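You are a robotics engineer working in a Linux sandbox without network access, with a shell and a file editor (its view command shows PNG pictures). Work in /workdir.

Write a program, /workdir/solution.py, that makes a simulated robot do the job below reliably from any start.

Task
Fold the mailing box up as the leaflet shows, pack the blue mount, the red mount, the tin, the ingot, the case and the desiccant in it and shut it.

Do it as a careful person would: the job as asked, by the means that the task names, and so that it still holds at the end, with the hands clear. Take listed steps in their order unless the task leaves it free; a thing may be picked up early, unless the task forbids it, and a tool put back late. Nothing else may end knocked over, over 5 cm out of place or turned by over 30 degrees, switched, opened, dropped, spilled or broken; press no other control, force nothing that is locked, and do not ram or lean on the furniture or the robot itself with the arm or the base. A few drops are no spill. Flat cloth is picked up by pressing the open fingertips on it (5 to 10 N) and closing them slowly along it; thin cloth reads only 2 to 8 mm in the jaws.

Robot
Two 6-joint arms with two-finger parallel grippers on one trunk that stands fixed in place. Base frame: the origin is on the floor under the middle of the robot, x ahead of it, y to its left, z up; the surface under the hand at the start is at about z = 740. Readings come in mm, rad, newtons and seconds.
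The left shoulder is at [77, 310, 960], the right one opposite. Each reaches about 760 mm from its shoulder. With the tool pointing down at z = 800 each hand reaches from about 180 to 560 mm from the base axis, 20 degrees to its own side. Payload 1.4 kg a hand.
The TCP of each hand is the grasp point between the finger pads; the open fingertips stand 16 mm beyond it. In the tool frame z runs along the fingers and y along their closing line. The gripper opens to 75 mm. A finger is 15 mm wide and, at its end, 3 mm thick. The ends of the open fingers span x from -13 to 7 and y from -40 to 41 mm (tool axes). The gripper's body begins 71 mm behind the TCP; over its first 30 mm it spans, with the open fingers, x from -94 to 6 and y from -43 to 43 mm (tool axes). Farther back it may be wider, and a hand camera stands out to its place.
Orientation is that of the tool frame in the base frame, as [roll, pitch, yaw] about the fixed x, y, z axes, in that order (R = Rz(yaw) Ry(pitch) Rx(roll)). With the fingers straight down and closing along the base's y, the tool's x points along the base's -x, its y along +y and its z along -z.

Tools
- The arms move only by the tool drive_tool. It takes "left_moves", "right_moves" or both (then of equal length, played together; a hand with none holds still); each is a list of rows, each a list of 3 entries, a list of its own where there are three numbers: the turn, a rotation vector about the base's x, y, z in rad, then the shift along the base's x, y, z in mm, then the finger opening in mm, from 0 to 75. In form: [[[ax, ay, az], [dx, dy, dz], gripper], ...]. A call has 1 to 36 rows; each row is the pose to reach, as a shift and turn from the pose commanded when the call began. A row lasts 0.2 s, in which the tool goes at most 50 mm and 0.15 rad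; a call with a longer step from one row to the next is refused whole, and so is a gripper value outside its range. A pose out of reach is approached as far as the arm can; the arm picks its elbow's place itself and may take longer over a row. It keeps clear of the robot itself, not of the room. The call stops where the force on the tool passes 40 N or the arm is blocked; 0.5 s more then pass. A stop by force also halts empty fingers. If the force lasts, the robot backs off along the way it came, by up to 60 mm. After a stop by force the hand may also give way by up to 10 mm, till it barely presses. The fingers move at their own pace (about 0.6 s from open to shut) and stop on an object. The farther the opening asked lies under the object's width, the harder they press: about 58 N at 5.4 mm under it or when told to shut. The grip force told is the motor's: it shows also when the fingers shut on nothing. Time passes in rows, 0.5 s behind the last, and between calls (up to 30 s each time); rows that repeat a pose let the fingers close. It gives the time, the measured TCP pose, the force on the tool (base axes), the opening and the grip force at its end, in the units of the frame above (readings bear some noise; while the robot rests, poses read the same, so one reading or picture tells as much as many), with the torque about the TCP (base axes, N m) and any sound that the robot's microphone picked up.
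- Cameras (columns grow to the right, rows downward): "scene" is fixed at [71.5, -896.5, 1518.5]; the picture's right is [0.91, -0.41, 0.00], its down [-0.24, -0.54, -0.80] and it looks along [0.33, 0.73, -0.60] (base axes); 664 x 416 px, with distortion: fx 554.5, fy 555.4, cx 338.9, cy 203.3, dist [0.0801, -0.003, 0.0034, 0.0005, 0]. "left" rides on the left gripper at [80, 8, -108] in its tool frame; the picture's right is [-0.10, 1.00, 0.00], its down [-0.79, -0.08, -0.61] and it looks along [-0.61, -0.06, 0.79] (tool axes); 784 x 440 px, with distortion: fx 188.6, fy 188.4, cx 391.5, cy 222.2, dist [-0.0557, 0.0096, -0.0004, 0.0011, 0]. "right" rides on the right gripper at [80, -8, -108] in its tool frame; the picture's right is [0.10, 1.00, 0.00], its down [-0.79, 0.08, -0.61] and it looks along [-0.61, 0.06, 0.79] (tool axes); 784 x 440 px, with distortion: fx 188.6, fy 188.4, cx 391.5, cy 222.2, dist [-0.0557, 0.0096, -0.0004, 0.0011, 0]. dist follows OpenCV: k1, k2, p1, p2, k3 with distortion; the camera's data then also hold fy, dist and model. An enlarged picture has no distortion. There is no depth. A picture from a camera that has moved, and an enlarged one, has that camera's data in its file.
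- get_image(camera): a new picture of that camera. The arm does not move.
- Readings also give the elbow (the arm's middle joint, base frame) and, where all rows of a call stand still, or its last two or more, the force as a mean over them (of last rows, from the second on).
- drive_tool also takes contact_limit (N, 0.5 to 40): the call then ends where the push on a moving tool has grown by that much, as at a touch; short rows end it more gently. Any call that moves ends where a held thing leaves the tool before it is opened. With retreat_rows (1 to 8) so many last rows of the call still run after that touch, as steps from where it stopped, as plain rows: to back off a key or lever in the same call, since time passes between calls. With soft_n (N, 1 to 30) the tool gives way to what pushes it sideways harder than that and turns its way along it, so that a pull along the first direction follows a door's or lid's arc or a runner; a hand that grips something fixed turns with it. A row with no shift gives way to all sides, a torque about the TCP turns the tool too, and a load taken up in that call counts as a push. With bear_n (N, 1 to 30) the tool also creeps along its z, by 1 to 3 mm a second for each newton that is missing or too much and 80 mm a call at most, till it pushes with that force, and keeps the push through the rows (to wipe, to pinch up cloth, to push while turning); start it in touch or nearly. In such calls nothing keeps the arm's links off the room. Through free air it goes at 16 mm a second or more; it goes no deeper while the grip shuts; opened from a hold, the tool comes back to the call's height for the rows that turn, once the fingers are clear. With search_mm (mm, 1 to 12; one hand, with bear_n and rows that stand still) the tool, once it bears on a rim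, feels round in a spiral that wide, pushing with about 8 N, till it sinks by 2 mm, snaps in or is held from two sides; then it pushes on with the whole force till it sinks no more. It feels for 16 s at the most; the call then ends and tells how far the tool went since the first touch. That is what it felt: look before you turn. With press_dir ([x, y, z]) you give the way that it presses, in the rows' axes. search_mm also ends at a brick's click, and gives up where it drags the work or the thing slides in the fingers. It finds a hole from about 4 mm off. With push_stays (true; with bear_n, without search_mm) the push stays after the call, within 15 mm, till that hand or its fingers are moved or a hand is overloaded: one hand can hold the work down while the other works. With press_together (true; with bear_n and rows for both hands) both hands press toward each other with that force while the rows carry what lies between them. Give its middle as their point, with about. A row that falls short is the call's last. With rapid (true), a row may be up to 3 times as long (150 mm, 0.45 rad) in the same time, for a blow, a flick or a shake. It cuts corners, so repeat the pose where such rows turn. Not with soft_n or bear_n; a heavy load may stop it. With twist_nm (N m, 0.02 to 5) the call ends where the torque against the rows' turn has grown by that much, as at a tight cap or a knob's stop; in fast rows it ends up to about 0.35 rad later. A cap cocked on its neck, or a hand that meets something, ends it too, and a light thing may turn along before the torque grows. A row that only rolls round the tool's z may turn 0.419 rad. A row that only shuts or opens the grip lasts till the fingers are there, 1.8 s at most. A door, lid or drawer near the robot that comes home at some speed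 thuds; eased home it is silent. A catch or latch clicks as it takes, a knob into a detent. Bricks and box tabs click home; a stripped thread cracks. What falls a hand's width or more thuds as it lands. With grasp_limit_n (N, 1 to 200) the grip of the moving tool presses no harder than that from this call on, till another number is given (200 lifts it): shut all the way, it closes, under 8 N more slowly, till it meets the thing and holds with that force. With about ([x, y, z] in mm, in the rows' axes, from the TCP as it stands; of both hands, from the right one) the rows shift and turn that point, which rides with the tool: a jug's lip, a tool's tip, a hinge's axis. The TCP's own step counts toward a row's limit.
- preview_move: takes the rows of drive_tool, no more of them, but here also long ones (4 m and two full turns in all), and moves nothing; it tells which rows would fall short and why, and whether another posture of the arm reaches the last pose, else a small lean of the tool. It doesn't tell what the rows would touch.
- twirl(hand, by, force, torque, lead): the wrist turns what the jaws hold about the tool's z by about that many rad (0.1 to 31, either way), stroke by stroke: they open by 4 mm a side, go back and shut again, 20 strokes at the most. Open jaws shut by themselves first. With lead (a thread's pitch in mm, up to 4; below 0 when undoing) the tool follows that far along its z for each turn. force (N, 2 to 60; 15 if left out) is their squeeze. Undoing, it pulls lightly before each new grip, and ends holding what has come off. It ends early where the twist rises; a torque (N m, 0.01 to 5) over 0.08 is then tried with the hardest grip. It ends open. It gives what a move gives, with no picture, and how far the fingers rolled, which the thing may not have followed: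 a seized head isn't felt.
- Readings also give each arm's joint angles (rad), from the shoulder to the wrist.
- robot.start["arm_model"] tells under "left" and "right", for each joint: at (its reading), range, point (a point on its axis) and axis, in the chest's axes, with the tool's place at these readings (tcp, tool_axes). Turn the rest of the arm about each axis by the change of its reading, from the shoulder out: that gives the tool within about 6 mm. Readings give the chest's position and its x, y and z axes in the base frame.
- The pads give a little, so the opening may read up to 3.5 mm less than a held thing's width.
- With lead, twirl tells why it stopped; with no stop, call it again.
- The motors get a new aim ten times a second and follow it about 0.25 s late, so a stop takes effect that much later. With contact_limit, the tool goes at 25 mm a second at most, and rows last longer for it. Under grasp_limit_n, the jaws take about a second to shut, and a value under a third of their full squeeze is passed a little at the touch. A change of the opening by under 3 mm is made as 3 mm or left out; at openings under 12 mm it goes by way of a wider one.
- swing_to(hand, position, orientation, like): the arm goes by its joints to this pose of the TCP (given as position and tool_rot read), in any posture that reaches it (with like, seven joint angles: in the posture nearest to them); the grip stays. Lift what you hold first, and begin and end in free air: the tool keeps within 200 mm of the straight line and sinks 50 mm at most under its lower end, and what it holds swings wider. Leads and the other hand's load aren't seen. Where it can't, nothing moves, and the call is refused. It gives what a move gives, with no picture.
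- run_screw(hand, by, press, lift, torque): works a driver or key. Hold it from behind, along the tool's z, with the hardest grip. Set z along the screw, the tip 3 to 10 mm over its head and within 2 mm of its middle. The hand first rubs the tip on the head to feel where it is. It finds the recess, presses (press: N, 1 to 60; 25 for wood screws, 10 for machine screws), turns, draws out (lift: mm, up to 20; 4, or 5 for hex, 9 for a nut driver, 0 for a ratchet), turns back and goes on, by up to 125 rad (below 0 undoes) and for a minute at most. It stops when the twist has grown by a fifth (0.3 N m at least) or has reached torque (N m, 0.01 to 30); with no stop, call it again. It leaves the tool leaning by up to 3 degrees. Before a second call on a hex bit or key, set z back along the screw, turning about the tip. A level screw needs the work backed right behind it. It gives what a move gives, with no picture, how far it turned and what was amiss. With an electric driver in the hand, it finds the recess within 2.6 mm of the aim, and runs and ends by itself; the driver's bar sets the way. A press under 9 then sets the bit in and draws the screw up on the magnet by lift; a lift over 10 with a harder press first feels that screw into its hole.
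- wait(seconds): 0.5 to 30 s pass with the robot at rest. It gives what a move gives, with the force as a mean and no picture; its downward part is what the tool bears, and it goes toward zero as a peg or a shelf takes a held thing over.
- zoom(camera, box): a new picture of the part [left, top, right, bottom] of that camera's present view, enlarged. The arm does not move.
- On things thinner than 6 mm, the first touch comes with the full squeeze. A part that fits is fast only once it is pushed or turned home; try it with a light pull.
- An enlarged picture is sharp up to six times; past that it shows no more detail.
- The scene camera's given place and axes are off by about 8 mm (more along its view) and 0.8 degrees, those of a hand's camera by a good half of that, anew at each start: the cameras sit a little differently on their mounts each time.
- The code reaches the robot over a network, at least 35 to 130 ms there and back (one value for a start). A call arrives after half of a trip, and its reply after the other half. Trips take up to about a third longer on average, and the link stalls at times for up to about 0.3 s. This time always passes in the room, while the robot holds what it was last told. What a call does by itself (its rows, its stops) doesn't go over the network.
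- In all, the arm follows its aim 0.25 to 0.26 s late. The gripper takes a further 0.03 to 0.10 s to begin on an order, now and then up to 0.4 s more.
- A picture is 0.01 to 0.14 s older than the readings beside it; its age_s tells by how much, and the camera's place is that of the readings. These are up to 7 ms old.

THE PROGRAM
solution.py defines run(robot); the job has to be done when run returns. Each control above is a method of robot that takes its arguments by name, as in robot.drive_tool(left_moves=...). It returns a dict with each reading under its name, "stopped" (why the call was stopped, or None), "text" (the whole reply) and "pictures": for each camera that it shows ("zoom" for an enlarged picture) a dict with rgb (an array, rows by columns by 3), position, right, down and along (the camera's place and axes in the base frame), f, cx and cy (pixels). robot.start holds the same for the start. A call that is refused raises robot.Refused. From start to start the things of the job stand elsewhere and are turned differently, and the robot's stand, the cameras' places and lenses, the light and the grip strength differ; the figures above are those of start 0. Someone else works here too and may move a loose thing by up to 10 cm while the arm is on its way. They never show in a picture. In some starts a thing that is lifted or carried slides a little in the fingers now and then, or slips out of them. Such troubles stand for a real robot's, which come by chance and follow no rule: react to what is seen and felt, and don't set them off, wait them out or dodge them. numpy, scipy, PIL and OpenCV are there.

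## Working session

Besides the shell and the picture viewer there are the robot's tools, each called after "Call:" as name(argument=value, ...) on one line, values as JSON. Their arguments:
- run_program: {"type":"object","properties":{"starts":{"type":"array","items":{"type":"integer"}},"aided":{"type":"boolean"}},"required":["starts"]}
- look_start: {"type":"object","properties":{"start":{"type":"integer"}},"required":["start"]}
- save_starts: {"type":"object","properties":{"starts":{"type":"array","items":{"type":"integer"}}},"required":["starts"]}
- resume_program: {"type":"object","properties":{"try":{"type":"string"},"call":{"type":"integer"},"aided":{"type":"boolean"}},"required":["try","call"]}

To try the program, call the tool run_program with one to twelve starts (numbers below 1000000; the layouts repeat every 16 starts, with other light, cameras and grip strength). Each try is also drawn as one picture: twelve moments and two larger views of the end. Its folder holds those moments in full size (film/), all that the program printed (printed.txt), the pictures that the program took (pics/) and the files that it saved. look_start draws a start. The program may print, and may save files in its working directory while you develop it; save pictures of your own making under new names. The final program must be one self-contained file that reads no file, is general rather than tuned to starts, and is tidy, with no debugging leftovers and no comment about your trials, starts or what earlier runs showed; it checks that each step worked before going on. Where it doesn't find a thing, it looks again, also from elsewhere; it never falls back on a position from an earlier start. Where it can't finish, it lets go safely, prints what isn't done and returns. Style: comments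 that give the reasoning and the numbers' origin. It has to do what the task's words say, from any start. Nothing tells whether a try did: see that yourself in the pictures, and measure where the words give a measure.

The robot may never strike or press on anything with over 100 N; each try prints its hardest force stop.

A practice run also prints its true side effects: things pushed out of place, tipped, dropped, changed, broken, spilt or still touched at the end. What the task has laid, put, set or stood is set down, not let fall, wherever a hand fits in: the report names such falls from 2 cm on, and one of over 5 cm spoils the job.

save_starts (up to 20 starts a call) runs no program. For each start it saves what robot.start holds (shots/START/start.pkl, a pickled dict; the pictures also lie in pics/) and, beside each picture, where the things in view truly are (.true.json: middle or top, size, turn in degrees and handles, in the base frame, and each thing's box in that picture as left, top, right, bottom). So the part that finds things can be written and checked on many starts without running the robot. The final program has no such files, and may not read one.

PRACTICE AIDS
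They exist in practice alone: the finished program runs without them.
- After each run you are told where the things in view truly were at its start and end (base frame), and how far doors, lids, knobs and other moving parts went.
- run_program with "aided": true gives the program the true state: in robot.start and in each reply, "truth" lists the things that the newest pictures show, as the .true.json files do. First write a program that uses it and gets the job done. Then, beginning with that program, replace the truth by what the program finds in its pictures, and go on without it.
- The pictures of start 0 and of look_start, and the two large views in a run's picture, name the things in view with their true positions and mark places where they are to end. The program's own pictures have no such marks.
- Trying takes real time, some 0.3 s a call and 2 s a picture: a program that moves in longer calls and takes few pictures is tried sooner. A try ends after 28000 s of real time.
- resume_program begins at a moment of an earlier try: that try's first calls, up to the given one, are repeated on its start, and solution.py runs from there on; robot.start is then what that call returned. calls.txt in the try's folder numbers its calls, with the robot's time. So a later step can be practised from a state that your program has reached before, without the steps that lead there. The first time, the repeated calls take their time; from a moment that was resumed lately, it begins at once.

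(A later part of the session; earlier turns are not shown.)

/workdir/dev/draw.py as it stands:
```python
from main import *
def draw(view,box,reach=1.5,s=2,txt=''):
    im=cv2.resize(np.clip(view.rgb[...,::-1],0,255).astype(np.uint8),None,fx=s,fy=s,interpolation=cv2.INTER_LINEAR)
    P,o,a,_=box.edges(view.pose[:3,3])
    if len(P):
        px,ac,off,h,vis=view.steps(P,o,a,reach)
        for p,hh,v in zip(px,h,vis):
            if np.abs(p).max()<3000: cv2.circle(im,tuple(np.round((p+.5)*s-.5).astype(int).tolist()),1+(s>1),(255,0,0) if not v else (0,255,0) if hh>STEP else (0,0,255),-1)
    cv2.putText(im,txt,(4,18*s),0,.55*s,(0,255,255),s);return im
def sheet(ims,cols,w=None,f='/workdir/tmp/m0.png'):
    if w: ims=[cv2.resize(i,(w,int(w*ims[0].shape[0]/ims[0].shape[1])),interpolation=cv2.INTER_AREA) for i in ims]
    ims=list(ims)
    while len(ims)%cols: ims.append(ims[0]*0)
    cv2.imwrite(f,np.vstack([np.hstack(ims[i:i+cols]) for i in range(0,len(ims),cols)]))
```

```bash
cd /workdir && cat src/e_job.py src/g_fold.py
```

```text
# ---------------------------------------------------------------- what the robot knows

# Fingertip x, y and height over the table, camera side, lean and lean side. The poses turn all
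# joints widely, keep the blank in view and stay clear of the leaflet and of the robot itself.
GAUGING = {
    'left': [(370, 170, 200, 180, 0, 0), (310, 320, 80, 250, 50, 60), (290, 310, 90, 250, 45, 60),
             (360, 160, 160, 90, 40, 240), (380, 140, 180, 80, 40, 240), (440, 390, 90, 140, 50, 150),
             (360, 260, 90, 120, 50, 120), (440, 410, 160, 160, 45, 120), (310, 300, 180, 220, 50, 150),
             (370, 120, 80, 230, 35, 210), (440, 50, 80, 250, 50, 210), (380, 30, 160, 200, 0, 120)],
    'right': [(320, 50, 160, 160, 25, 150), (320, 60, 170, 220, 40, 180), (440, 50, 170, 210, 25, 180),
              (400, -20, 160, 270, 45, 300), (320, -50, 120, 270, 50, 300), (350, -70, 90, 240, 50, 240),
              (400, -80, 90, 170, 55, 240), (390, -10, 90, 110, 50, 270), (300, 60, 140, 130, 45, 240),
              (360, -100, 100, 120, 45, 300), (310, -100, 90, 150, 45, 330)]}
RESTS = {'left': (330, 450, 210, 190, 0, 0), 'right': (330, -300, 210, 180, 0, 0)}
FINGER_ENDS = np.array([[4.6, -39.6, 16], [4.6, 39.6, 16]])  # the corners that a hand's camera sees topmost


def stance(x, y, height, *orientation):
    return put(upright(*orientation), (x, y, TABLE + height))


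class Job:
    """The robot and what it has seen."""

    def __init__(self, robot):
        self.rig = Rig(robot)
        self.left, self.right = self.rig.left, self.rig.right
        self.box = Box(on_table(420, 170))  # the middle of the search for it
        self.items = make_items()
        self.table = None  # the table's top on the map
        self.far = self.leaflet_end = None  # x of the leaflet's foot, and y of its right end
        self.forks = 0  # counts them, so that no two in a row are alike
        self.offset = 0.0  # along x, of all places at which the box is worked on

    def view(self, arm, pose=None):
        if pose is not None:
            self.travel(arm, pose)
            self.rig.wait(0.5)
        return View(self.rig.call('get_image', camera=arm.name)['pictures'][arm.name], arm.eye())

    def lifted(self, pose):
        """A pose of the base frame, raised if need be till the fingertips clear the box."""
        return shift(0, 0, max(0, self.box.corners()[:, 2].max() + 28 - apply(pose, TIP)[2])) @ pose

    def rise(self, arm):
        here = arm.pose(arm.aim)
        if gap(here, self.lifted(here))[0] > 8:
            self.rig.move(arm, inv(self.rig.frame) @ self.lifted(here))

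    def travel(self, arm, pose, opening=None):
        """Goes over the box to a pose of the base frame."""
        self.rise(arm)
        self.rig.swing(arm, self.lifted(pose), opening)
        if gap(pose, self.lifted(pose))[0] > 1:
            self.rig.move(arm, inv(self.rig.frame) @ pose, mm=22)

    def approach(self, arm, pose, opening):
        self.travel(arm, self.rig.frame @ pose, opening)

    def let_go(self):
        """Frees whatever the hands hold or press, and draws them back along the fingers and up."""
        for arm in (self.right, self.left):
            if apply(arm.pose(), TIP)[2] < self.box.corners()[:, 2].max() + 20:
                with contextlib.suppress(Failed):
                    self.rig.move(arm, self.rig.where(arm), mm=15)
                    self.rig.grip(arm, min(arm.width + 16, 75), grasp_limit_n=200)
                    self.rig.move(arm, self.rig.where(arm) @ shift(0, 0, -45), mm=15)
                with contextlib.suppress(Failed):
                    self.rise(arm)
            with contextlib.suppress(Failed):
                self.rig.recover(arm)

    def rest(self, arm):
        self.travel(arm, stance(*RESTS[arm.name]), 75)

    def spot(self, x, y, yaw=0.0):
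        return on_table(x + self.offset, y, yaw)

    def settle(self, pose):
        self.box.pose = self.rig.frame = pose

    def look(self, *hinges, arm=None):
        """Measures the box anew. The named hinges may have moved far since it was last seen.

        In one view two angles of a panel can look alike, so each is seen from over both sides.
        """
        views, arm = [], arm or self.left
        lid = any('back wall' in lineage(name) for name in hinges)
        x, y, yaw = self.box.place
        for dv, side in ((0, 90), (-60, 130), (50, 180)):
            if arm is self.left:
                side += np.clip(yaw, -30, 30)
                spots = [(*apply(self.box.pose, (u, v + dv, 0))[:2], lean)
                         for v in (20, 220)[:1 + lid] for u, lean in ((-70, 0), (125, 13))]
                poses = [stance(np.clip(x, 310, min(self.far - 75, 505)), y, 125, side, lean, 160) for x, y, lean in spots]
            else:
                poses = [stance(x + dx, min(y, 60) + dv / 2, 130, 340 - side, 15, 240) for dx in (-70, 50)]
            try:
                views += [self.view(arm, self.lifted(pose)) for pose in poses]
            except Failed:
                self.let_go()
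                continue
            if track(views, self.box, hinges):
                self.settle(self.box.pose)
                return views
        raise Failed('the box is not to be made out')


def scan(views, box, name):
    """Sets a hinge to the angle at which the views show most of the edges that they should."""
    def score(angle):
        box.angles[name] = angle
        found, seen = evidence(views, box, reach=2)
        return found - 0.5 * seen - 0.05 * abs(angle - expected)

    panel, expected = PANELS[name], box.angles[name]
    lever = ((RIM[MOVED_BY[RIM_PANEL, HINGES.index(name)]] - panel.hinge) @ panel.out).max()
    box.angles[name] = max(np.arange(*panel.span, np.degrees(2.8 / lever)), key=score)


def track(views, box, hinges):
    """Fits the box to the views, and tells whether they bear the result out."""
    poses, named = [view.pose for view in views], np.isin(HINGES, hinges)
    steady = ~MOVED_BY[RIM_PANEL][:, named].any(1)
    for ranges in ((36, 8, 4, 2), (120, 42, 10, 6)):
        trial = Box(box.pose, box.angles)
        for view, pose in zip(views, poses):
            view.pose = pose
        search(views, trial, *ranges, steady)
        refine(views, trial, np.r_[20, 20, 10, np.full(len(HINGES), 0.01)], (0.01, 0.01), (10, 7, 5, 3), steady)
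        for name in hinges:
            scan(views, trial, name)
        refine(views, trial, np.r_[20, 20, 10, np.where(named, 10, 0.7)], (0.15, 0.8), (4, 3, 2, 2))
        found, seen = evidence(views, trial)
        if found > 80 and found > 0.75 * seen:
            box.pose, box.angles = trial.pose, trial.angles
            return True
    return False


def finger_pixels(views, mount):
    """Where the ends of the open fingers are in a hand's pictures."""
    bright = np.percentile([view.rgb[150:270, :, 0] for view in views], 75, axis=0).astype(np.float32)
    views[0].pose, pixels = mount, []
    for column, row in views[0].project(FINGER_ENDS)[0].astype(int):
        patch = cv2.resize(bright[row - 172:row - 128, column - 22:column + 22], None, fx=4, fy=4)
        rows, columns = np.nonzero(patch <= (np.percentile(patch, 3) + np.median(patch[:30])) / 2)
        top = np.array([columns[rows < rows.min() + 8].mean(), rows.min()])
        pixels.append((top + 0.5) / 4 - 22.5 + (column, row))
    return np.array(pixels)


def fit_arm(arm, box, sightings, box_doubt, rounds, fingers=None):
    """Fits the arm's errors to camera poses measured against the blank; gives each one's miss."""
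    def misses(x):
        blank = on_table(*x[22:])
        rows = [white @ nudge_of(inv(blank @ pose) @ arm.eye(q, x[:22])) for q, pose, white, _ in sightings]
        if fingers is not None:
            view = sightings[0][3]
            view.pose = arm.mount @ nudge(x[16:22])
            rows.append(np.r_[(view.project(FINGER_ENDS)[0] - fingers).ravel() / 0.6, 0, 0])
        return np.array(rows)

    x, usual = np.r_[arm.errors, box.place], np.r_[USUAL_ERRORS, box.place]
    prior = np.r_[ERROR_SPREAD, [box_doubt] * 3] ** -2.0
    for _ in range(rounds):
        miss, step = misses(x), np.zeros(25)
        J = np.stack([(misses(x + 0.01 * e) - miss) * 100 for e in np.eye(25)], -1)
        for scale in (np.inf, 12, 6, 4):
            weight = 1 / (1 + ((miss + J @ step) ** 2).sum(1) / scale ** 2)
            step = -np.linalg.solve(np.einsum('n,nij,nik->jk', weight, J, J) + np.diag(prior),
                                    np.einsum('n,nij,ni->j', weight, J, miss) + prior * (x - usual))
        x = x + step
    arm.errors, box.pose = x[:22], on_table(*x[22:])
    return np.linalg.norm(misses(x), axis=1)[:len(sightings)]


def sight_blank(view, box, lost):
    """The camera's pose in the frame of the flat blank and its weighting, if the blank is seen."""
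    blank = Box(box.pose)
    search([view], blank, *((176, 180, 16, 7.5) if lost else (48, 10, 8, 2.5)))
    if lost:
        box.pose = blank.pose
    spread = refine([view], blank, np.full(3 + len(HINGES), 0.01), (5, 30), (24, 18, 12, 8, 5, 3, 2, 2))
    found, seen = evidence([view], blank)
    if found > 110 and found > 0.8 * seen:
        # The arm does not come to rest twice alike: that adds about 0.08 degrees and 0.5 mm.
        spread = 0.5 * spread[-6:, -6:] + np.diag(np.repeat([0.08, 0.5], 3) ** 2)
        return inv(blank.pose) @ view.pose, np.linalg.inv(np.linalg.cholesky(spread))
    return None


def gauge_arm(job, arm):
    """Measures an arm's errors against the flat blank. The left arm also fixes where that lies."""
    sightings, box_doubt = [], 50 if arm is job.left else 0.01
    for pose in GAUGING[arm.name]:
        view = job.view(arm, stance(*pose))
        seen = sight_blank(view, job.box, lost=arm is job.left and not sightings)
        if seen:
            sightings.append((arm.joints, *seen, view))
            fit_arm(arm, job.box, sightings, box_doubt, 1)
    job.rest(arm)
    if len(sightings) < 7:
        return None
    views = [sighting[3] for sighting in sightings]
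    good = fit_arm(arm, job.box, sightings, box_doubt, 2, finger_pixels(views, arm.mount)) < 7
    for q, _, _, view in sightings:
        view.pose = arm.eye(q)
    return views if good.sum() >= max(7, len(good) - 2) else None


def gauge(job):
    """Finds the blank, the errors of both arms, and how much room the table has."""
    job.rest(job.right)
    for _ in range(3):
        views = gauge_arm(job, job.left)
        more = views and gauge_arm(job, job.right)
        if more:
            measure_room(job, views + more)
            before = job.box.place
            job.look()
            if np.abs(job.box.place - before).max() < 7:  # else it was moved meanwhile
                return
    raise Failed('the blank was not seen well enough to gauge the arms')


def measure_room(job, views):
    """The table's near edge and the leaflet's foot bound the strip in which the box is folded."""
    wood, _ = chart(views, 'wood', 0)
    local = apply(inv(job.box.pose), grid(MAP_X, MAP_Y, TABLE))
    blank = np.any([panel.covers(local, 6) for panel in PANELS.values()], axis=0)
    strip = (MAP_Y > -200) & (MAP_Y < 450)
    top = cv2.medianBlur(((wood > 0.5) | blank).astype(np.uint8), 5)
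    top = cv2.morphologyEx(top, cv2.MORPH_CLOSE, disc(36))[:, strip] > 0  # closes over the things
    middle = np.searchsorted(MAP_X, 420)
    near = np.percentile(MAP_X[top.argmax(0)], 70)
    ends = np.where(top[middle:].all(0), MAP_X[-1], MAP_X[middle + top[middle:].argmin(0)])
    job.far = np.percentile(ends[MAP_Y[strip] > 50], 15)
    # The places are laid out for a strip that holds at least x from 335 to 545.
    job.offset = np.clip(max(near - 335, 0) + min(job.far - 545, 0), -40, 40)
    job.near = near
    job.leaflet_end = MAP_Y[strip][np.argmax(ends < job.far + 80)] - 15
# ---------------------------------------------------------------- ways to handle card

def spring_back(top):
    """The angle that a crease keeps when it has been held at `top` for 5 s; measured."""
    return (top - 13) / 1.5


def pinch(name, along, out, slant, flip):
    """The tool on the flat blank with a panel between its fingers, which come from its free edge.

    `along` and `out` place the fingertips from the hinge's middle. `slant` turns the tool in the
    panel's plane, and `flip` (1 or -1) tells to which side the camera stands.
    """
    panel = PANELS[name]
    way = -(cos(slant) * panel.out + sin(slant) * panel.along)
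    return put(pointing(way, flip * np.cross(Z, way)), panel.hinge + along * panel.along + out * panel.out)


def repeat(job, what, hinges, done, act, tries=4, **look):
    """Acts and looks till a step is done."""
    for _ in range(tries):
        if done():
            return
        try:
            act()
        except Failed:
            job.let_go()
        job.look(*hinges, **look)
    if not done():
        raise Failed(what)


def drag(job, way):
    """Shifts the flat blank under a lightly pressed fingertip. It can't be turned like that."""
    rig, arm, start = job.rig, job.left, job.box.pose
    middle, goal = apply(start, (0, 0, CARD)), shift(*way) @ start
    leans = [put(upright(180, lean, 180), middle) for lean in (0, 10, 20, 30)]
    press = inv(start) @ next((pose for pose in leans if arm.solve(shift(0, 0, 60) @ pose)[1] < 1), leans[-1])
    job.approach(arm, shift(0, 0, 15) @ press, 0)
    rig.move(arm, [press, press], push=[None, -6 * Z], mm=6)
    pull = 2.5 * unit(way @ start[:3, :3])  # against the friction of card on wood
    rig.move(arm, inv(start) @ goal @ press, push=pull - 6 * Z, mm=12)
    rig.move(arm, shift(0, 0, 30) @ rig.where(arm), mm=15)
    job.settle(goal)


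def bring(job, goal, mm, degrees):
    """Sees to it that the box is near a pose; it is carried there by a side that is up."""
    def there():
        far, angle = gap(job.box.pose, goal)
        return far < mm and np.degrees(angle) < degrees

    def act():
        if job.box.angles['near side'] > 60:
            held = grab(job, 'near side', -10, 24, 0, 1)
        elif gap(job.box.pose, goal)[0] > mm:
            return drag(job, goal[:3, 3] - job.box.pose[:3, 3])
        else:
            held = grab(job, 'far side', 10, 24, -20, -1)
        carry(job, held, goal)
        release(job, job.left, held)

    repeat(job, 'the box could not be brought to its place', [], there, act, 5)


def carry(job, held, goal):
    """Moves the box over the table by the panel that the left hand holds at the pose `held`."""
    job.rig.move(job.left, [held, inv(job.box.pose) @ goal @ held], mm=15, rad=0.06)
    job.settle(goal)


def clamp(job, arm, poses, opening=0):
    """Shuts the fingers on a panel. Card reads about 1.4 mm, nothing reads 0."""
    job.rig.move(arm, poses, opening, rest=3)
    if arm.width < 0.5:
        raise Failed('no card is in the fingers')


def release(job, arm, pose):
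    job.rig.move(arm, pose, 25, rest=1)
    job.rig.move(arm, pose @ shift(0, 0, -50))


def fork(job, name, flip):
    """Bends up a panel that lies too flat to be pinched.

    The outer finger slides over the table against the panel's edge. The inner one comes down on
    the card inside the crease, and its friction bears the squeeze. The hand then leans about
    the inner finger, and the outer one takes the edge up with it.
    """
    rig, arm, panel = job.rig, job.left, PANELS[name]
    angle = max(job.box.angles[name], 0)
    job.forks += 1
    first, along = ((-4.2, 10), (-3.5, 0), (-5, 18))[job.forks % 3]
    first, top = (first, 22) if angle < 7 else (-1, 27)
    edge = panel.hinge + along * panel.along + panel.length * cos(angle) * panel.out - CARD / 2 * Z
    outer, inner = finger(-flip * 37.5), finger(flip * 37.5)

    def tool(lean, place, point):
        return put((folded(name, {name: 90 + lean}) @ pinch(name, 0, 0, 0, flip))[:3, :3], place, point)

    job.approach(arm, tool(-8, edge + 7 * panel.out + (15 + panel.length * sin(angle)) * Z, outer), 75)
    way = [tool(-8, edge + out * panel.out, outer) for out in (7, 7, -6)]
    rig.move(arm, way, push=[None, -3 * Z, -3 * Z - panel.out], point=outer, mm=8)
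    pivot = rig.tip(arm, outer) * (1, 1, 0) - 75 * panel.out + CARD * Z
    force = -21 * Z - 7 * panel.out
    rig.move(arm, [tool(first - 1, pivot, inner), tool(first, pivot, inner)], push=[force / 5, force], point=inner,
             mm=10, rad=0.04)
    rig.grip(arm, panel.length * cos(angle) - 6, 0, grasp_limit_n=13)
    width = arm.width
    inner = finger(flip * width / 2)
    pivot += (75 - width) / 2 * panel.out
    rig.move(arm, tool(top, pivot, inner), push=-18 * Z - 2.5 * panel.out, point=inner, rad=0.08)
    job.w = (width, arm.width, first, along)
    rig.wait(3)
    job.box.angles[name] = angle + 14
    job.w += (arm.width,)
    inner = finger(flip * arm.width / 2)
    pivot = rig.tip(arm, inner) * (1, 1, 0) + CARD * Z
    rig.move(arm, tool(top, pivot + 4 * Z, inner), [arm.width + 6], point=inner, mm=25, grasp_limit_n=200)
    rig.move(arm, [tool(top / 2, pivot + height * Z, inner) for height in (15, 60)], 75)


def scoop(job, name, along, slant, flip):
    """Pinches a half raised panel from above: the closing outer finger stands it upright.

    Gives how far from the hinge the fingertips hold it.
    """
    rig, arm, panel = job.rig, job.left, PANELS[name]
    angle, low = job.box.angles[name], 7.5 * sin(abs(slant))
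    reach, rise = panel.length * cos(angle), panel.length * sin(angle) - CARD / 2
    tool = folded(name, {name: 90}) @ pinch(name, along, 0, slant, flip)

    def at(out, height):
        return shift(*(out * panel.out + (height + low - CARD / 2) * Z)) @ tool

    job.approach(arm, at(reach / 2, rise + 20), reach + 16)
    rig.move(arm, at(reach / 2, CARD), push=-2 * Z, mm=12)
    # The hand rises as it shuts, so that the panel's edge stays at one height on the finger.
    widths = [share * reach for share in (1, 0.75, 0.5, 0.3)]
    edges = [panel.length * unit(np.array([width, rise])) for width in widths]
    way = [at(out - width / 2, height - rise + 0.5) for (out, height), width in zip(edges, widths)]
    clamp(job, arm, way + [at(8, edges[-1][1] - rise + 3.5)] * 2, widths + [0, 0])
    return rig.tip(arm)[2] - CARD / 2


def grab(job, name, along, out, slant, flip):
    """Pinches a panel that stands more or less upright; gives the tool's pose."""
    held = folded(name, {name: min(90, job.box.angles[name] + 4)}) @ pinch(name, along, out, slant, flip)
    job.approach(job.left, held @ shift(0, 0, -55), 30)
    job.rig.move(job.left, held, mm=20)
    clamp(job, job.left, held)
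    return held


def stand_up(job, name, along, slant, flip, top, lean_at, end_at):
    """One move toward raising a side, a wing or the flap, as its present angle allows."""
    rig, arm, angle = job.rig, job.left, job.box.angles[name]
    if angle < 29:
        fork(job, name, flip)
        return
    if angle < 58:
        out = scoop(job, name, along, slant, flip)
    else:
        out = PANELS[name].length - 26
        grab(job, name, along, out, slant, flip)

    def at(angle):
        return folded(name, {name: angle}) @ pinch(name, along, out, slant, flip)

    carry(job, at(90), lean_at)
    rig.move(arm, [at(a) for a in np.linspace(90, top, 5)], push=-2 * Z, rad=0.08)
    rig.wait(6)
    job.box.angles[name] = rest = spring_back(top)
    # The ears slide off the walls' edges meanwhile, and stay bent outward a little.
    job.box.angles.update({f'{name.split()[0]} {end} ear': -9 for end in ('front', 'back')})
    rig.move(arm, [at(a) for a in np.linspace(top, rest + 6, 5)[1:]], push=-Z, rad=0.1)
    carry(job, at(rest + 6), end_at)
    release(job, arm, at(rest + 6))


def hold(job, arm, place, R, force):
    """Holds the box down with the shut fingers of one hand."""
    pose = put(R, (*place, CARD))
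    job.approach(arm, shift(0, 0, 15) @ pose, 0)
    job.rig.move(arm, [pose, pose], push=[-2 * Z, -force * Z], mm=8)


def unhold(job, arm):
    job.rig.move(arm, shift(0, 0, 30) @ job.rig.where(arm), mm=20)


def bend(job, name, grip, first, top, angles=None):
    """Pinches a panel that stands free and turns it about its crease to `top`.

    Where the wrist can't lie along the panel, the fingers come at the angle `first`, and turn the
    panel that far as they shut. `angles` are those that other hinges are to have meanwhile.
    """
    rig, arm, now = job.rig, job.left, job.box.angles[name]

    def at(angle):
        return folded(name, {**job.box.angles, **(angles or {}), name: angle}) @ pinch(name, *grip)

    first = max(now, first)
    over = shift(*0.7 * (apply(at(now), TIP) - apply(at(first), TIP))) @ at(first)
    job.approach(arm, over @ shift(0, 0, -50), 40)
    rig.move(arm, over, mm=20)
    clamp(job, arm, at(first))
    rig.move(arm, [at(a) for a in np.linspace(first, top, 9)[1:]], rad=0.12)
    rig.wait(5)
    job.box.angles[name] = rest = spring_back(top)
    rig.move(arm, [at(a) for a in np.linspace(top, max(rest, first), 4)[1:]], rad=0.13)
    release(job, arm, at(max(rest, first)))


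def turn_ear(job, side, end):
    """Turns an ear inward from above. The wrist's roll does not reach a straight front ear."""
    s, flip, first = 1 if side == 'far' else -1, *((1, 20) if end == 'front' else (-1, 0))
    stand = {side + ' side': min(86, job.box.angles[side + ' side'] + 4)}
    bend(job, f'{side} {end} ear', (5 * s, 42, 90 * s, flip), first, 147, stand)


def tip_tray(job, wall, held, top):
    """Creases the front or back wall by tipping the tray over it, held by a side."""
    job.rig.move(job.left, [tipped(wall, a) @ held for a in np.linspace(0, top, 7)], push=-2 * Z, rad=0.08)
    job.rig.wait(4)
    job.rig.move(job.left, [tipped(wall, a) @ held for a in np.linspace(top, 0, 6)[1:]], rad=0.1)


def tipped(wall, angle):
    """The box's tray, tipped up about the hinge of its front or back wall."""
    return inv(folded(wall, {wall: angle}))
```

```bash
cd /workdir && cat src/h_steps.py src/z_run.py dev/exp.py dev/cfg.py
```

```text
# ---------------------------------------------------------------- the leaflet's steps

def lack(job):
    """The shift that the flat blank needs for the left hand to work on its far side."""
    x, y, _ = apply(job.box.pose, (120, 10, 0))
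    goal = np.clip(y, 90, 330)
    reach = job.left.points[0, 0] + np.sqrt(445 ** 2 - (goal - job.left.points[0, 1]) ** 2)
    return np.array([np.clip(x, 420, min(reach, job.far - 55)) - x, goal - y, 0])


def fold_far_side(job):
    def act():
        if job.box.angles['far side'] < 58 and np.linalg.norm(lack(job)) > 16:
            drag(job, lack(job) + 10 * unit(lack(job)))
        else:
            stand_up(job, 'far side', 20, 0, -1, 149, job.spot(370, 187), job.spot(410, 187))

    job.look()
    repeat(job, 'the far side is not up', ['far side'], lambda: job.box.angles['far side'] > 76, act, 14)


def fold_near_side(job):
    def act():
        bring(job, job.spot(420, 187), 25, 12)
        stand_up(job, 'near side', -40, 30, 1, 149, job.spot(385, 160, 27), job.spot(380, 166))

    repeat(job, 'the near side is not up', ['near side'], lambda: job.box.angles['near side'] > 76, act, 10)


def fold_front_ears(job):
    for side, u, holder in (('near', 60, upright(180, 45, -85)), ('far', -60, upright(155, 45, -100))):
        def act():
            bring(job, job.spot(380, 166), 20, 6)
            hold(job, job.right, (u, -165), holder, 8)
            turn_ear(job, side, 'front')
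            unhold(job, job.right)
            job.rest(job.right)

        name = side + ' front ear'
        repeat(job, f'the {name} is not folded', [name], lambda: job.box.angles[name] > 74, act)


def crease_front_wall(job):
    """Tips the tray over the front wall, which then stands off the table far enough for a finger."""
    def act():
        held = grab(job, 'near side', -35, 22, 32, 1)
        carry(job, held, job.spot(400, 170))
        tip_tray(job, 'front wall', held, 55)
        job.box.angles['front wall'] = spring_back(55)
        carry(job, held, job.spot(400, 135))
        release(job, job.left, held)

    repeat(job, 'the front wall is not creased', ['front wall'], lambda: job.box.angles['front wall'] > 19, act)


def astride(v, z, lean, opening, which=1):
    """The right hand with its fingers in line with v, and the leading (1) or trailing one at a place."""
    return put(turn(Y, -8) @ upright(180, lean, -90), (0, v, z), finger(which * opening / 2))


def roll_front_wall(job):
    """One finger lifts the wall, bends its end over the ears and leads that down inside.

    The other finger comes down outside the wall, so that closing them lays the two plies together.
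    """
    rig, arm, lead = job.rig, job.right, finger(18)

    def follow(way, mm):  # v, z, lean, opening, and the push along v and z
        rig.move(arm, [astride(*row[:4]) for row in way], [row[3] for row in way],
                 [np.array([0, *row[4:]]) for row in way], lead, mm=mm, rad=0.05, rest=2)

    job.approach(arm, astride(-210, 22, 30, 4), 4)
    follow([(-160, 26, 30, 4, 1, 0), (-135, 50, 25, 20, 2, 0), (-105, 68, 15, 36, 3, 0), (-92, 73, 8, 36, 3, 0)], 10)
    for angle, reach in ((15, 26), (30, 27), (50, 28), (70, 30), (90, 33)):  # round the wall's top
        c, s = cos(angle), sin(angle)
        follow([(-86.6 + reach * s - 4 * c, 49.6 + reach * c + 1.5 * s, 5, 36, 7 * c, -7 * s)], 6)
    for v, z, opening, *push in ((-55, 50, 38, -2.5, -7), (-54, 45, 38, -2, -11), (-55, 38, 35, -1, -14),
                                 (-58, 28, 31, 0, -14), (-62, 18, 27, 0, -10)):
        follow([(v, z, 0, opening, *push)], 6)
        if rig.tip(arm, lead)[2] < 15:
            break
    rig.move(arm, astride(-83, 6, 0, 0), [8], -6 * Z, mm=3, rest=3)
    rig.grip(arm, 25)
    rig.move(arm, astride(-83, 80, 0, 0))


def press_wall_top(job):
    """Presses the inner wall's tabs into the floor's slots."""
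    rig, arm, top = job.rig, job.right, put(upright(270, 8, -130), (0, -82, 52))
    job.approach(arm, shift(0, 0, 10) @ top, 50)
    rig.move(arm, [top] * 3, push=[-3 * Z, -10 * Z, -20 * Z], mm=8, rest=2)
    rig.move(arm, [top, shift(0, 0, 35) @ top], push=[-2 * Z, None])


def fold_front_wall(job):
    def act():
        bring(job, job.spot(400, 135), 20, 6)
        hold(job, job.left, (0, 50), upright(175, 33, 90), 18)
        roll_front_wall(job)
        unhold(job, job.left)
        job.rest(job.left)
        job.box.angles.update({'front wall': 90, 'wall top': 82, 'inner wall': 98})
        press_wall_top(job)
        job.rest(job.right)

    job.rig.heard = ''
    repeat(job, 'the front wall has not clicked home', ['front wall'],
           lambda: 'click' in job.rig.heard and job.box.angles['front wall'] > 80, act, 1)


def fold_back_ears(job):
    """The right hand stands against the front wall, so that the tray can't turn with the ear."""
    rig, stopper = job.rig, put(upright(270, 45, -95), (0, -94.5, 18))
    for side in ('near', 'far'):
        def act():
            bring(job, job.spot(400, 135), 20, 6)
            job.approach(job.right, shift(0, -20, 0) @ stopper, 70)
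            rig.move(job.right, stopper, mm=8)
            turn_ear(job, side, 'back')
            rig.move(job.right, shift(0, -25, 7) @ stopper)
            job.rest(job.right)

        name = side + ' back ear'
        repeat(job, f'the {name} is not folded', [name], lambda: job.box.angles[name] > 74, act)


def fold_back_wall(job):
    """The wall stays up by a third of the way, and holds the lid off the table."""
    def act():
        bring(job, job.spot(400, 135), 20, 6)
        held = grab(job, 'far side', 45, 24, -24, -1)
        tip_tray(job, 'back wall', held, 84)
        job.box.angles['back wall'] = 30
        carry(job, held, job.spot(400, 70))
        release(job, job.left, held)

    repeat(job, 'the back wall is not folded', ['back wall'], lambda: job.box.angles['back wall'] > 20, act)


def fold_wings(job):
    """The wrist's range takes a wing half of the way; a second grip takes it past square."""
    ways = {'near wing': ((job.spot(405, 70), (48, 28, 65, -1), 0, 105), (job.spot(405, 40, 13), (48, 28, 68, 1), 80, 157)),
            'far wing': ((job.spot(405, 40, 13), (48, 28, 90, -1), 0, 98), (job.spot(405, 40, 13), (35, 22, 40, 1), 75, 157))}
    for name, (start, finish) in ways.items():
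        def act():
            place, *way = start if job.box.angles[name] < 40 else finish
            bring(job, place, 15, 4)
            bend(job, name, *way)

        repeat(job, f'the {name} is not folded', ['back wall', name], lambda: job.box.angles[name] > 86, act, 6)


def fold_flap(job):
    """The flap is only folded square: it is its spring that holds the lid shut."""
    def act():
        bring(job, job.spot(405, 40, 13), 25, 14)
        bend(job, 'flap', (0, 17, -15, -1), 0, 94)

    repeat(job, 'the flap is not folded', ['back wall', 'flap'], lambda: job.box.angles['flap'] > 40, act)
# ---------------------------------------------------------------- the job

STEPS = [gauge, clear_way, fold_far_side, fold_near_side, fold_front_ears, crease_front_wall,
         fold_front_wall, fold_back_ears, fold_back_wall, fold_wings, fold_flap]
"""dev harness: logs, checkpoints, truth comparison"""
import sys,os,glob,pickle,time,traceback,inspect
import main
from main import *
from draw import draw
np.set_printoptions(precision=1,suppress=True,linewidth=200)
import cfg
LOG=open('log.txt','w');FULL=open('full.txt','w');N=[0];T={};NOW={};TM=[0]
def say(*a): print(f'[{N[0]} {TM[0]:.0f}s]',*a,file=LOG,flush=True)
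main.say=say
def who():
    f=sys._getframe(2);o=[]
    while f and len(o)<2:
        if f.f_code.co_filename.endswith('main.py') and f.f_code.co_name not in('call','play','move','swing','grip','steer','view','wait','travel','approach','rise','clamp','<listcomp>'): o.append(f.f_code.co_name+(f':{f.f_lineno}' if not o else ''))
        f=f.f_back
    return '<'.join(o)
TRUE={n:'mailing box '+n.replace('near','left').replace('far','right').replace('wing','lid wing').replace('flap','lid flap') for n in HINGES}
_call=Rig.call
def call(s,name,**k):
    r=_call(s,name,**k);print(N[0]+1,name,np.round(s.left.command[:3,3],1),np.round(s.right.command[:3,3],1),np.degrees(s.left.aim+s.left.bias),r['text'] if name!='get_image' else '',file=FULL,flush=True);N[0]+=1;TM[0]=r.get('t',TM[0])
    if 'truth' in r and r.get('pictures'):
        for t in r['truth']: T[t['name']]=t;NOW[t['name']]=t
    if name=='drive_tool':
        a=s.left if 'left_moves' in k else s.right
        ex=[l for l in r['text'].split('\n') if not l.startswith(('t:','left_','right_','chest','left joints','right joints'))]
        say('   ',who(),a.name[0],'tip',s.tip(a),'lag',s.tip(a)-apply(inv(s.frame)@a.pose(a.aim),TIP),'o',a.width,'F',r[a.name+'_contact_force'],'m',round(a.margin(a.joints)),r['stopped'] or '',*[e[:200] for e in ex])
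        if cfg.FILM and any(w in who() for w in cfg.FILM): film(s)
    return r
Rig.call=call
SC={}
def film(s,p=(0,0,20),w=110):
    if not SC: return
    v=SC['v'];c=v.project(apply(s.frame,p)[None])[0][0];c=np.clip(c,[w,w*.62],[663-w,415-w*.62])
    r=s.robot.zoom(camera='scene',box=[int(x) for x in(c[0]-w,c[1]-w*.62,c[0]+w,c[1]+w*.62)]);N[0]+=1
    t={t['name']:t for t in r.get('truth',[])};b=t.get('mailing box',{})
    say('      film',{n:t[m]['now'] for n,m in TRUE.items() if m in t and abs(t[m]['now'])>1},b.get('centre'),b.get('yaw'))
_track=main.track
def track(views,box,hinges):
    d=pickle.dumps(([(v.picture,v.pose) for v in views],box.pose,dict(box.angles),hinges,dict(NOW)))
    t0=time.process_time();p0=box.place;ok=_track(views,box,hinges);b=NOW.get('mailing box')
    err={n:(round(box.angles[n]),NOW[m]['now']) for n,m in TRUE.items() if m in NOW and (n in hinges or abs(box.angles[n]-NOW[m]['now'])>3)}
    e=box.place-[*b['centre'][:2],b['yaw']] if b else np.zeros(3)
    say('LOOK',who(),ok,box.place,'moved',box.place-p0,'err',e,'ev',np.array(evidence(views,box)),err or {n:round(box.angles[n]) for n in hinges},f'{time.process_time()-t0:.1f}s')
    os.makedirs('looks',exist_ok=True);open(f'looks/{N[0]:04d}.pkl','wb').write(d);NOW.clear()
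    return ok
main.track=track
_vi=View.__init__
def vi(s,p,pose): _vi(s,p,pose);s.picture=p
View.__init__=vi
def wrapf(name,after):
    f=getattr(main,name)
    def g(*a,**k):
        r=f(*a,**k);after(r,*a,**k);return r
    setattr(main,name,g)
wrapf('fit_arm',lambda r,arm,box,s,d,n,f=None: f is not None and say('FIT',arm.name,r,arm.errors,box.place))
wrapf('measure_room',lambda r,job,v: say('ROOM',job.near,job.far,job.leaflet_end,job.offset))
def itemerr(job): return [(i.name[:4],i.pose[:2,3]-T[i.name]['centre'][:2] if i.name in T else i.pose[:2,3],*([] if i.round or i.name not in T else [round(wrap(heading(i.pose[:3,0])-T[i.name]['yaw'],180))])) for i in job.items if i.pose is not None]
wrapf('survey',lambda r,job: say('SURVEY',*itemerr(job)))
wrapf('spy',lambda r,job,item,t: say('SPY',r,[e for e in itemerr(job) if e[0]==item.name[:4]]))
wrapf('transfer',lambda r,job,item,g: say('TRANSFER',item.name,r,item.pose[:3,3]))
_lg=Job.let_go
def lg(s): say('LETGO',str(sys.exc_info()[1]).replace('the left hand stopped: stopped in','').replace('the right hand stopped: stopped in','')[:70],*[f.name+':'+str(f.lineno) for f in traceback.extract_tb(sys.exc_info()[2])][1:-2]);film(s.rig);_lg(s)
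Job.let_go=lg
wrapf('fork',lambda r,job,n,*a: say('FORK',n,job.w,round(job.box.angles[n])))
def key(r): return f"{r['t']:.1f}_{r['left_position'][0]:.0f}_{r['right_position'][1]:.0f}"
def run(robot):
    first=0
    if robot.start['t']==0:
        job=Job(robot);p=robot.start['pictures']['scene'];SC['v']=View(p,camera_pose(p));SC['v'].picture=None
    else:
        c=[pickle.load(open(f,'rb')) for f in glob.glob('/workdir/runs/*/ck_*.pkl') if abs(float(f.split('_')[-1][:-4])-robot.start['t'])<cfg.TOL]
        d=min(c,key=lambda d:np.abs(d[0].left.reading[:3,3]-robot.start['left_position']).sum()+np.abs(d[0].right.reading[:3,3]-robot.start['right_position']).sum()+abs(d[5]-robot.start['t']))
        job,name,N[0],sc,t,TM[0]=d;SC.update(sc);T.update(t);job.rig.robot=robot;first=[s.__name__ for s in STEPS].index(name) if name!='end' else len(STEPS)
        for it,new in zip(job.items,make_items()): it.slot=new.slot
    steps=cfg.steps(main,STEPS,first)
    try:
        for i,step in enumerate(steps+[None]):
            name=step.__name__ if step else (STEPS[STEPS.index(steps[-1])+1].__name__ if steps[-1] in STEPS[:-1] else cfg.NEXT)
            job.rig.robot=None;pickle.dump((job,name,N[0],SC,T,TM[0]),open(f'ck_{name}_{N[0]}_{TM[0]:.1f}.pkl','wb'));job.rig.robot=robot
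            say('STEP',name,f'cpu {time.process_time():.0f}')
            if step: step(job)
        say('DONE')
    except Exception as e:
        say('FAILED',repr(e),*traceback.format_tb(e.__traceback__)[-4:] if not isinstance(e,Failed) else [f.name+':'+str(f.lineno) for f in traceback.extract_tb(e.__traceback__)]);film(job.rig)
FILM=['bend','tip_tray']
TOL=2
NEXT='pack'
def steps(m,S,first): return S[first:]
```

```bash
cd /workdir && cat src/d_things.py src/f_carry.py
```

```text
# ---------------------------------------------------------------- the things on the table

def ramp(value, zero, one):
    return np.clip((value - zero) / (one - zero), 0, 1)


def likeness(view, rgb, colour):
    """How much pixels look like a colour, from 0 to 1.

    Colours are taken relative to the wood, which frees them of the light's. Glare and labels
    only draw a colour toward grey, so its hue round the grey point is what tells it.
    """
    red, green, blue = np.moveaxis(np.log((rgb + 6) / (view.wood + 6)), -1, 0)
    a, b = red - green, blue - green
    hue, strength = np.degrees(np.arctan2(b - 0.23, a + 0.23)), np.hypot(a + 0.23, b - 0.23)
    if colour == 'wood':
        return ramp(np.hypot(a, b), 0.19, 0.12)
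    if colour == 'silver':
        return ramp(strength, 0.19, 0.11) * ramp(green, -0.2, 0.1)
    if colour == 'copper':  # nearly the wood's hue, but redder; its sides are dark
        return ramp(a, 0.05, 0.12) * ramp(np.abs(hue + 37), 20, 15) * ramp(red, -0.45, -0.2)
    middle, width, least = {'blue': (115, 45, 0.15), 'green': (222, 32, 0.15), 'yellow': (283, 18, 0.45),
                            'red': (354, 15, 0.2)}[colour]
    return ramp(np.abs(wrap(hue - middle)), width, 0.7 * width) * ramp(strength, least, least + 0.12)


CELL = 3.0  # of the table's map, which covers what the hands can reach
MAP_X, MAP_Y = np.arange(100, 820, CELL), np.arange(-600, 620, CELL)


def chart(views, colour, height):
    """A map of a colour at a height over the table, and where any view shows it."""
    points = grid(MAP_X, MAP_Y, TABLE + height)
    total = weights = 1e-9
    for view in views:
        rgb, seen = view.plan(points)
        steep = unit(view.pose[:3, 3] - points)[..., 2]
        weight = seen * ramp(steep, 0.35, 0.9)  # flat views mix tops and sides
        total, weights = total + weight * likeness(view, rgb, colour), weights + weight
    return np.where(weights > 0.05, total / weights, 0), weights > 0.05


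def disc(radius):
    return cv2.getStructuringElement(cv2.MORPH_ELLIPSE, (2 * int(radius / CELL) + 1,) * 2)


class Item:
    """One of the things to pack. Its pose lies on its underside, x along its length."""

    def __init__(self, name, colour, size, slot):
        self.name, self.colour, self.slot = name, colour, slot
        self.length, self.width, self.height = size
        self.round = self.length == self.width
        self.pose = None
        self.packed = False

    def outline(self):
        """Points round the top and their outward directions."""
        if self.round:
            out = np.array([[cos(a), sin(a)] for a in range(0, 360, 10)])
            return out * self.length / 2, out
        half, spots = np.array([self.length, self.width]) / 2, np.linspace(-0.85, 0.85, 9)
        out = np.repeat([[1, 0], [0, 1], [-1, 0], [0, -1]], 9, axis=0)
        return (out + out[:, ::-1] * np.tile(spots, 4)[:, None]) * half, out

    def distance(self, points, pose=None):
        """How far points of the room are from the item."""
        local = apply(inv(self.pose if pose is None else pose), points)
        if self.round:
            side = np.hypot(local[..., 0], local[..., 1]) - self.length / 2
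        else:
            side = np.maximum(np.abs(local[..., 0]) - self.length / 2, np.abs(local[..., 1]) - self.width / 2)
        return np.maximum(side, local[..., 2] - self.height)

    def spots(self, views, allowed):
        """The three likeliest places on the map: patches of its colour with none of it round them."""
        image, seen = chart(views, self.colour, self.height)
        radius = (self.length + self.width) / 4

        def share(size):
            return [cv2.filter2D(layer.astype(np.float32), -1, disc(size)) for layer in (image, seen)]

        (inside, inside_seen), near, far = share(radius), share(radius + 7), share(radius + 19)
        score = (inside / np.maximum(inside_seen, 0.6 * disc(radius).sum())
                 - (far[0] - near[0]) / (far[1] - near[1] + 10)) * allowed
        for _ in range(3):
            i, j = np.unravel_index(score.argmax(), score.shape)
            if score[i, j] < 0.15:
                return
            yield MAP_X[i], MAP_Y[j]
            score[max(i - 12, 0):i + 13, max(j - 12, 0):j + 13] = 0

    def match(self, views, x, y, floor=0.0):
        """The pose near x, y at which the outline of the top lies best on edges, and how well."""
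        span, tries = np.arange(-50.0, 51), np.array(list(itertools.product(range(-12, 13), repeat=2)))
        yaws = [0] if self.round else np.arange(0, 180, 4)
        points, out = self.outline()
        score, count = np.zeros((2, len(yaws), len(tries)))
        for view in views:
            rgb, seen = view.plan(grid(x + span, y + span, TABLE + floor + self.height))
            if seen[25:-25, 25:-25].mean() < 0.6:
                continue
            colour, own = np.sqrt(rgb / view.wood), likeness(view, rgb, self.colour)
            for k, yaw in enumerate(yaws):
                inner, outer = (tuple(np.moveaxis(np.rint((points + d * out) @ turn(Z, yaw)[:2, :2].T)
                                                  .astype(int) + tries[:, None] + 50, -1, 0)) for d in (-2.5, 2.5))
                contrast = np.tanh(np.linalg.norm(colour[inner] - colour[outer], axis=-1) / 0.2)
                valid = seen[inner] & seen[outer]
                score[k] += (valid * contrast * (0.5 + 0.5 * own[inner])).sum(1)
                count[k] += valid.sum(1)
        score /= np.maximum(count, max(0.8 * count.max(), 30))
        k, j = np.unravel_index(score.argmax(), score.shape)
        return shift(0, 0, floor) @ on_table(*(tries[j] + [x, y]), yaws[k]), score[k, j]

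    def find(self, views, allowed):
        """Takes the pose from the views, if they show the item."""
        for x, y in self.spots(views, allowed):
            pose, quality = self.match(views, x, y)
            if quality > 0.5:
                self.pose = pose
                return True
        return False


def make_items():
    """In the order of packing: colour, size, and the slot's u, v and turn in the box."""
    return [Item('blue mount', 'blue', (40, 40, 18), (52, 44, 0)),
            Item('red mount', 'red', (40, 40, 18), (0, 44, 0)),
            Item('tin', 'silver', (48, 48, 20), (-52, 42, 0)),
            Item('ingot', 'copper', (50, 28, 17), (52, -26, 90)),
            Item('case', 'green', (56, 36, 19), (3, -24, 90)),
            Item('desiccant', 'yellow', (38, 38, 22), (-50, -28, 0))]
# ---------------------------------------------------------------- moving the things

SURVEY = [(320, -400, 190, 100, 0, 0), (470, -400, 190, 100, 10, 180), (470, -220, 190, 260, 10, 190),
          (320, -220, 190, 260, 0, 0), (320, -20, 190, 270, 0, 0), (460, -20, 190, 270, 15, 215)]
GRIP_HEIGHT = 6.0  # of the fingertips over the underside of what they hold


def hand_points():
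    """Points on the shut fingers and on the rest of the hand, and which way each moves on opening."""
    def block(low, high, step):
        return np.array(list(itertools.product(*[np.linspace(a, b, int((b - a) / step) + 2)
                                                 for a, b in zip(low, high)])))

    one = np.vstack([block((np.interp(-z, [-16, 5, 35, 62], [-7, -22, -45, -88]), 0, z),
                           (6, np.interp(-z, [-16, -3, 3, 15, 30, 50], [3, 6, 8, 12, 18, 26]), z + 0.1), 12)[::2]
                     for z in np.linspace(16, -66, 12)])
    body = np.vstack([block((-96, -44, -95), (8, 44, -71), 22), block((72, -21, -135), (100, 21, -100), 22),
                      block((-74, -30, -200), (-14, 30, -110), 35)])
    return np.vstack([one, one * (1, -1, 1), body]), np.r_[np.ones(len(one)), -np.ones(len(one)), np.zeros(len(body))]


HAND, HAND_SIDE = hand_points()


def room(job, tool, opening, item):
    """How near the hand at this pose comes to anything but the item, in mm."""
    points = apply(tool, HAND + np.outer(HAND_SIDE, Y) * opening / 2)
    x, y, z = points.T
    gaps = [z[HAND[:, 2] < -25].min() - TABLE - 8, np.maximum(x - 190, z - 905)[z > 830].min(initial=99),
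            np.maximum(job.far + 0.2 * (z - TABLE) - x, job.leaflet_end - y).min() - 15]
    gaps += [other.distance(points).min() for other in job.items if other is not item]
    for M, panel in zip(job.box.frames()[1:], list(PANELS.values())[1:]):
        local = apply(inv(M), points)
        outside = (local[:, :2] @ panel.walls.T - panel.limits).max(1)
        gaps.append(np.maximum(outside, np.abs(local[:, 2] - CARD / 2) - CARD / 2).min())
    return min(gaps)


def survey(job):
    """Finds the six things and the table's top."""
    views = [job.view(job.right, stance(*pose)) for pose in SURVEY]
    wood, _ = chart(views, 'wood', 0)
    if job.table is None:
        top = cv2.morphologyEx((wood > 0.5).astype(np.uint8), cv2.MORPH_OPEN, disc(9))
        job.table = cv2.morphologyEx(top, cv2.MORPH_CLOSE, disc(70)) > 0
    missing = [item for item in reversed(sorted(job.items, key=lambda item: item.colour != 'silver'))
               if not item.packed and not item.find(views, possible(job, item))]
    if missing:
        views += [job.view(job.right, stance(x + 30, y + 70, 150, 180, lean, side))
                  for x, y, _, _, lean, side in SURVEY]
        for item in missing:
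            if not item.find(views, possible(job, item)):
                raise Failed(f'the {item.name} is not to be found')


def possible(job, item):
    """Where on the map an item can be. Only the tin can be mixed up, with card and with labels."""
    if item.colour != 'silver':
        return cv2.dilate(job.table.astype(np.uint8), disc(30)) > 0
    points = grid(MAP_X, MAP_Y, TABLE)
    local = apply(inv(job.box.pose), points)
    others = [other.distance(points) > 12 for other in job.items if other is not item and other.pose is not None]
    flat = [panel.covers(local, 10) for name, panel in PANELS.items()
            if all(abs(job.box.angles[link]) < 45 for link in lineage(name))]
    return job.table & np.all(others, axis=0) & ~np.any(flat, axis=0)


def holds(job, item, grasp, poses, opening):
    """Of the item's poses, that at which the right hand is best off: its merit and the pose."""
    arm, best = job.right, (-np.inf, None)
    for pose in poses:
        tool = pose @ grasp
        twist = abs(wrap(heading(tool[:3, 0] * (1, 1, 0)) - heading(arm.points[0] - tool[:3, 3])))
        merit = min(room(job, tool, opening, item), 9) - twist / 60 if twist < 115 else -np.inf
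        if merit > best[0]:
            q, miss = arm.solve(tool)
            if max(miss, arm.solve(shift(0, 0, 65) @ tool, q)[1] - 4) < 1.5 and arm.margin(q) > 3:
                best = (merit, pose)
    return best


def alike(item, pose):
    return [pose @ rigid(turn(Z, angle)) for angle in range(0, 360, 15 if item.round else 180)]


def plan_grasp(job, item, goals):
    """The best way to bring an item to one of the goals: merit, grasp, width, start and goal."""
    best = (-np.inf,)
    ways = [(0, item.width)] if item.round else [(0, item.width), (90, item.length)]
    for (across, width), lean in itertools.product(ways, (0, 10, 20, 30, 40, 48, -10, -20, -30, -40, -50)):
        if best[0] > 18 - abs(lean) / 8:
            continue
        grasp = put(upright(across, lean, across), (0, 0, GRIP_HEIGHT + 6 * sin(abs(lean))), (-2, 0, 14))
        first, start = holds(job, item, grasp, alike(item, item.pose), min(width + 20, 75))
        if first + 9 - abs(lean) / 8 > best[0]:
            second, goal = holds(job, item, grasp, goals, width + 8)
            merit = first + second - abs(lean) / 8 - 3 * max(0, 4 - min(first, second))
            if merit > best[0]:
                best = (merit, grasp, width, start, goal)
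    return best


def spy(job, item, tool):
    """Looks for the item again from over a grasp, and tells whether it is still there."""
    before = item.pose
    views = [job.view(job.right, shift(0, 0, 75) @ tool @ shift(-25, 0, 0))]
    pose, quality = item.match(views, *before[:2, 3])
    if quality > 0.55 and np.linalg.norm(pose[:3, 3] - before[:3, 3]) < 8:
        item.pose = pose
        return item.round or abs(wrap(heading(pose[:3, 0]) - heading(before[:3, 0]), 180)) < 13
    job.rig.swing(job.right, shift(0, 0, 130) @ tool)
    survey(job)
    if np.linalg.norm(item.pose[:3, 3] - before[:3, 3]) > 4:
        return False
    item.pose = before
    job.travel(job.right, shift(0, 0, 75) @ tool)
    return True


def transfer(job, item, goals):
    """Takes an item to one of the goals with the right hand, and tells whether it got there."""
    rig, arm = job.rig, job.right
    merit, *plan = plan_grasp(job, item, goals)
    if not plan:
        raise Failed(f'the {item.name} is out of reach')
    grasp, width, start, goal = plan
    rig.grip(arm, 75, 0)
    if not spy(job, item, start @ grasp):
        return False
    start = min(alike(item, item.pose), key=lambda pose: gap(pose, start)[1])
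    frame, rig.frame = rig.frame, np.eye(4)
    take, leave = start @ grasp, goal @ grasp
    try:
        rig.move(arm, shift(0, 0, 35) @ take, min(width + 20, 75))
        rig.move(arm, take, mm=12)
        rig.grip(arm, 0, 3, grasp_limit_n=30)
        if abs(arm.width - width) > 6:
            raise Failed(f'the {item.name} is not in the fingers')
        # It is carried low, so that it would not fall far; it is only raised to pass the box.
        walls = job.box.corners()[:, 2].max() > TABLE + 20
        height = 62 if walls and start[1, 3] > job.box.pose[1, 3] - 160 else 34
        rig.move(arm, shift(0, 0, height) @ take, mm=15)
        if walls and goal[1, 3] > job.box.pose[1, 3] - 90:
            ahead = shift(0, job.box.pose[1, 3] - 140 - goal[1, 3], 0) @ leave
            rig.swing(arm, shift(0, 0, height) @ ahead)
            rig.move(arm, [shift(0, 0, 58) @ ahead, shift(0, 0, 58) @ leave], mm=25)
        else:
            rig.swing(arm, shift(0, 0, height) @ leave)
        rig.move(arm, shift(0, 0, 26) @ leave, mm=20)
        rig.steer(arm, shift(0, 0, 24) @ leave)
        rig.move(arm, shift(0, 0, -2) @ leave, mm=10)
        done = abs(arm.width - width) < 6
        item.pose = goal
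    except Failed:
        done = False
    rig.grip(arm, min(width + (8 if done else 20), 75), 1, grasp_limit_n=200)
    rig.move(arm, shift(0, 0, max(0, TABLE + 85 - rig.tip(arm)[2])) @ arm.pose(), mm=25)
    rig.frame = frame
    return done


def in_the_way(job, points, sweep):
    """Whether things at these points would be met by the blank or by the hands that fold it."""
    x, y = points[..., 0] - job.offset, points[..., 1]
    met = (y > -140) & (x > 250) & (x < 555)
    for pose in sweep:
        local = apply(inv(pose), points)
        met |= (np.abs(local[..., 0]) < 180) & (local[..., 1] > -175) | (np.abs(local[..., 0]) < 130) & (local[..., 1] > -225)
    return met


def parking(job, item, barred):
    """Free places for an item, the handiest first."""
    points = grid(MAP_X, MAP_Y, TABLE)
    edge = cv2.distanceTransform(job.table.astype(np.uint8), cv2.DIST_L2, 5) * CELL
    space = np.min([other.distance(points) for other in job.items if other is not item], axis=0)
    reach = np.linalg.norm((points - job.right.points[0])[..., :2], axis=-1)
    cost = (np.maximum(reach - 440, 0) + 3 * np.maximum(260 - reach, 0) + 6 * np.maximum(70 - space, 0)
            + 0.15 * np.linalg.norm(points - item.pose[:3, 3], axis=-1) + 3 * np.maximum(60 - edge, 0))
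    cost[barred | (edge < 40) | (space < 42) | (points[..., 0] < 270)] = np.inf
    for _ in range(4):
        i, j = np.unravel_index(cost.argmin(), cost.shape)
        if np.isfinite(cost[i, j]):
            facing = heading(points[i, j] - job.right.points[0])
            yield alike(item, on_table(MAP_X[i], MAP_Y[j], facing)) + alike(item, on_table(MAP_X[i], MAP_Y[j], facing + 90)) * (not item.round)
        cost[max(i - 10, 0):i + 11, max(j - 10, 0):j + 11] = np.inf


def clear_way(job):
    """Sets aside what lies where the box is to be folded."""
    job.rest(job.left)
    survey(job)
    drawn = shift(*lack(job)) @ job.box.pose
    sweep = [between(drawn, job.spot(370, 187), t, np.zeros(3)) for t in np.linspace(0, 1, 6)]
    sweep += [job.box.pose, job.spot(385, 160, 27)]
    barred = cv2.dilate(in_the_way(job, grid(MAP_X, MAP_Y, TABLE), sweep).astype(np.uint8), disc(12)) > 0
    for _ in range(16):
        blocking = [item for item in job.items if in_the_way(job, item.pose[:3, 3], sweep)]
        if not blocking:
            job.rest(job.right)
            return
        choices = [(plan_grasp(job, item, goals)[0], item, goals) for item in blocking
                   for goals in itertools.islice(parking(job, item, barred), 2)]
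        if not choices:
            break
        _, item, goals = max(choices, key=lambda choice: choice[0])
        if not transfer(job, item, goals):
            survey(job)
    raise Failed('no room could be made for folding')
```

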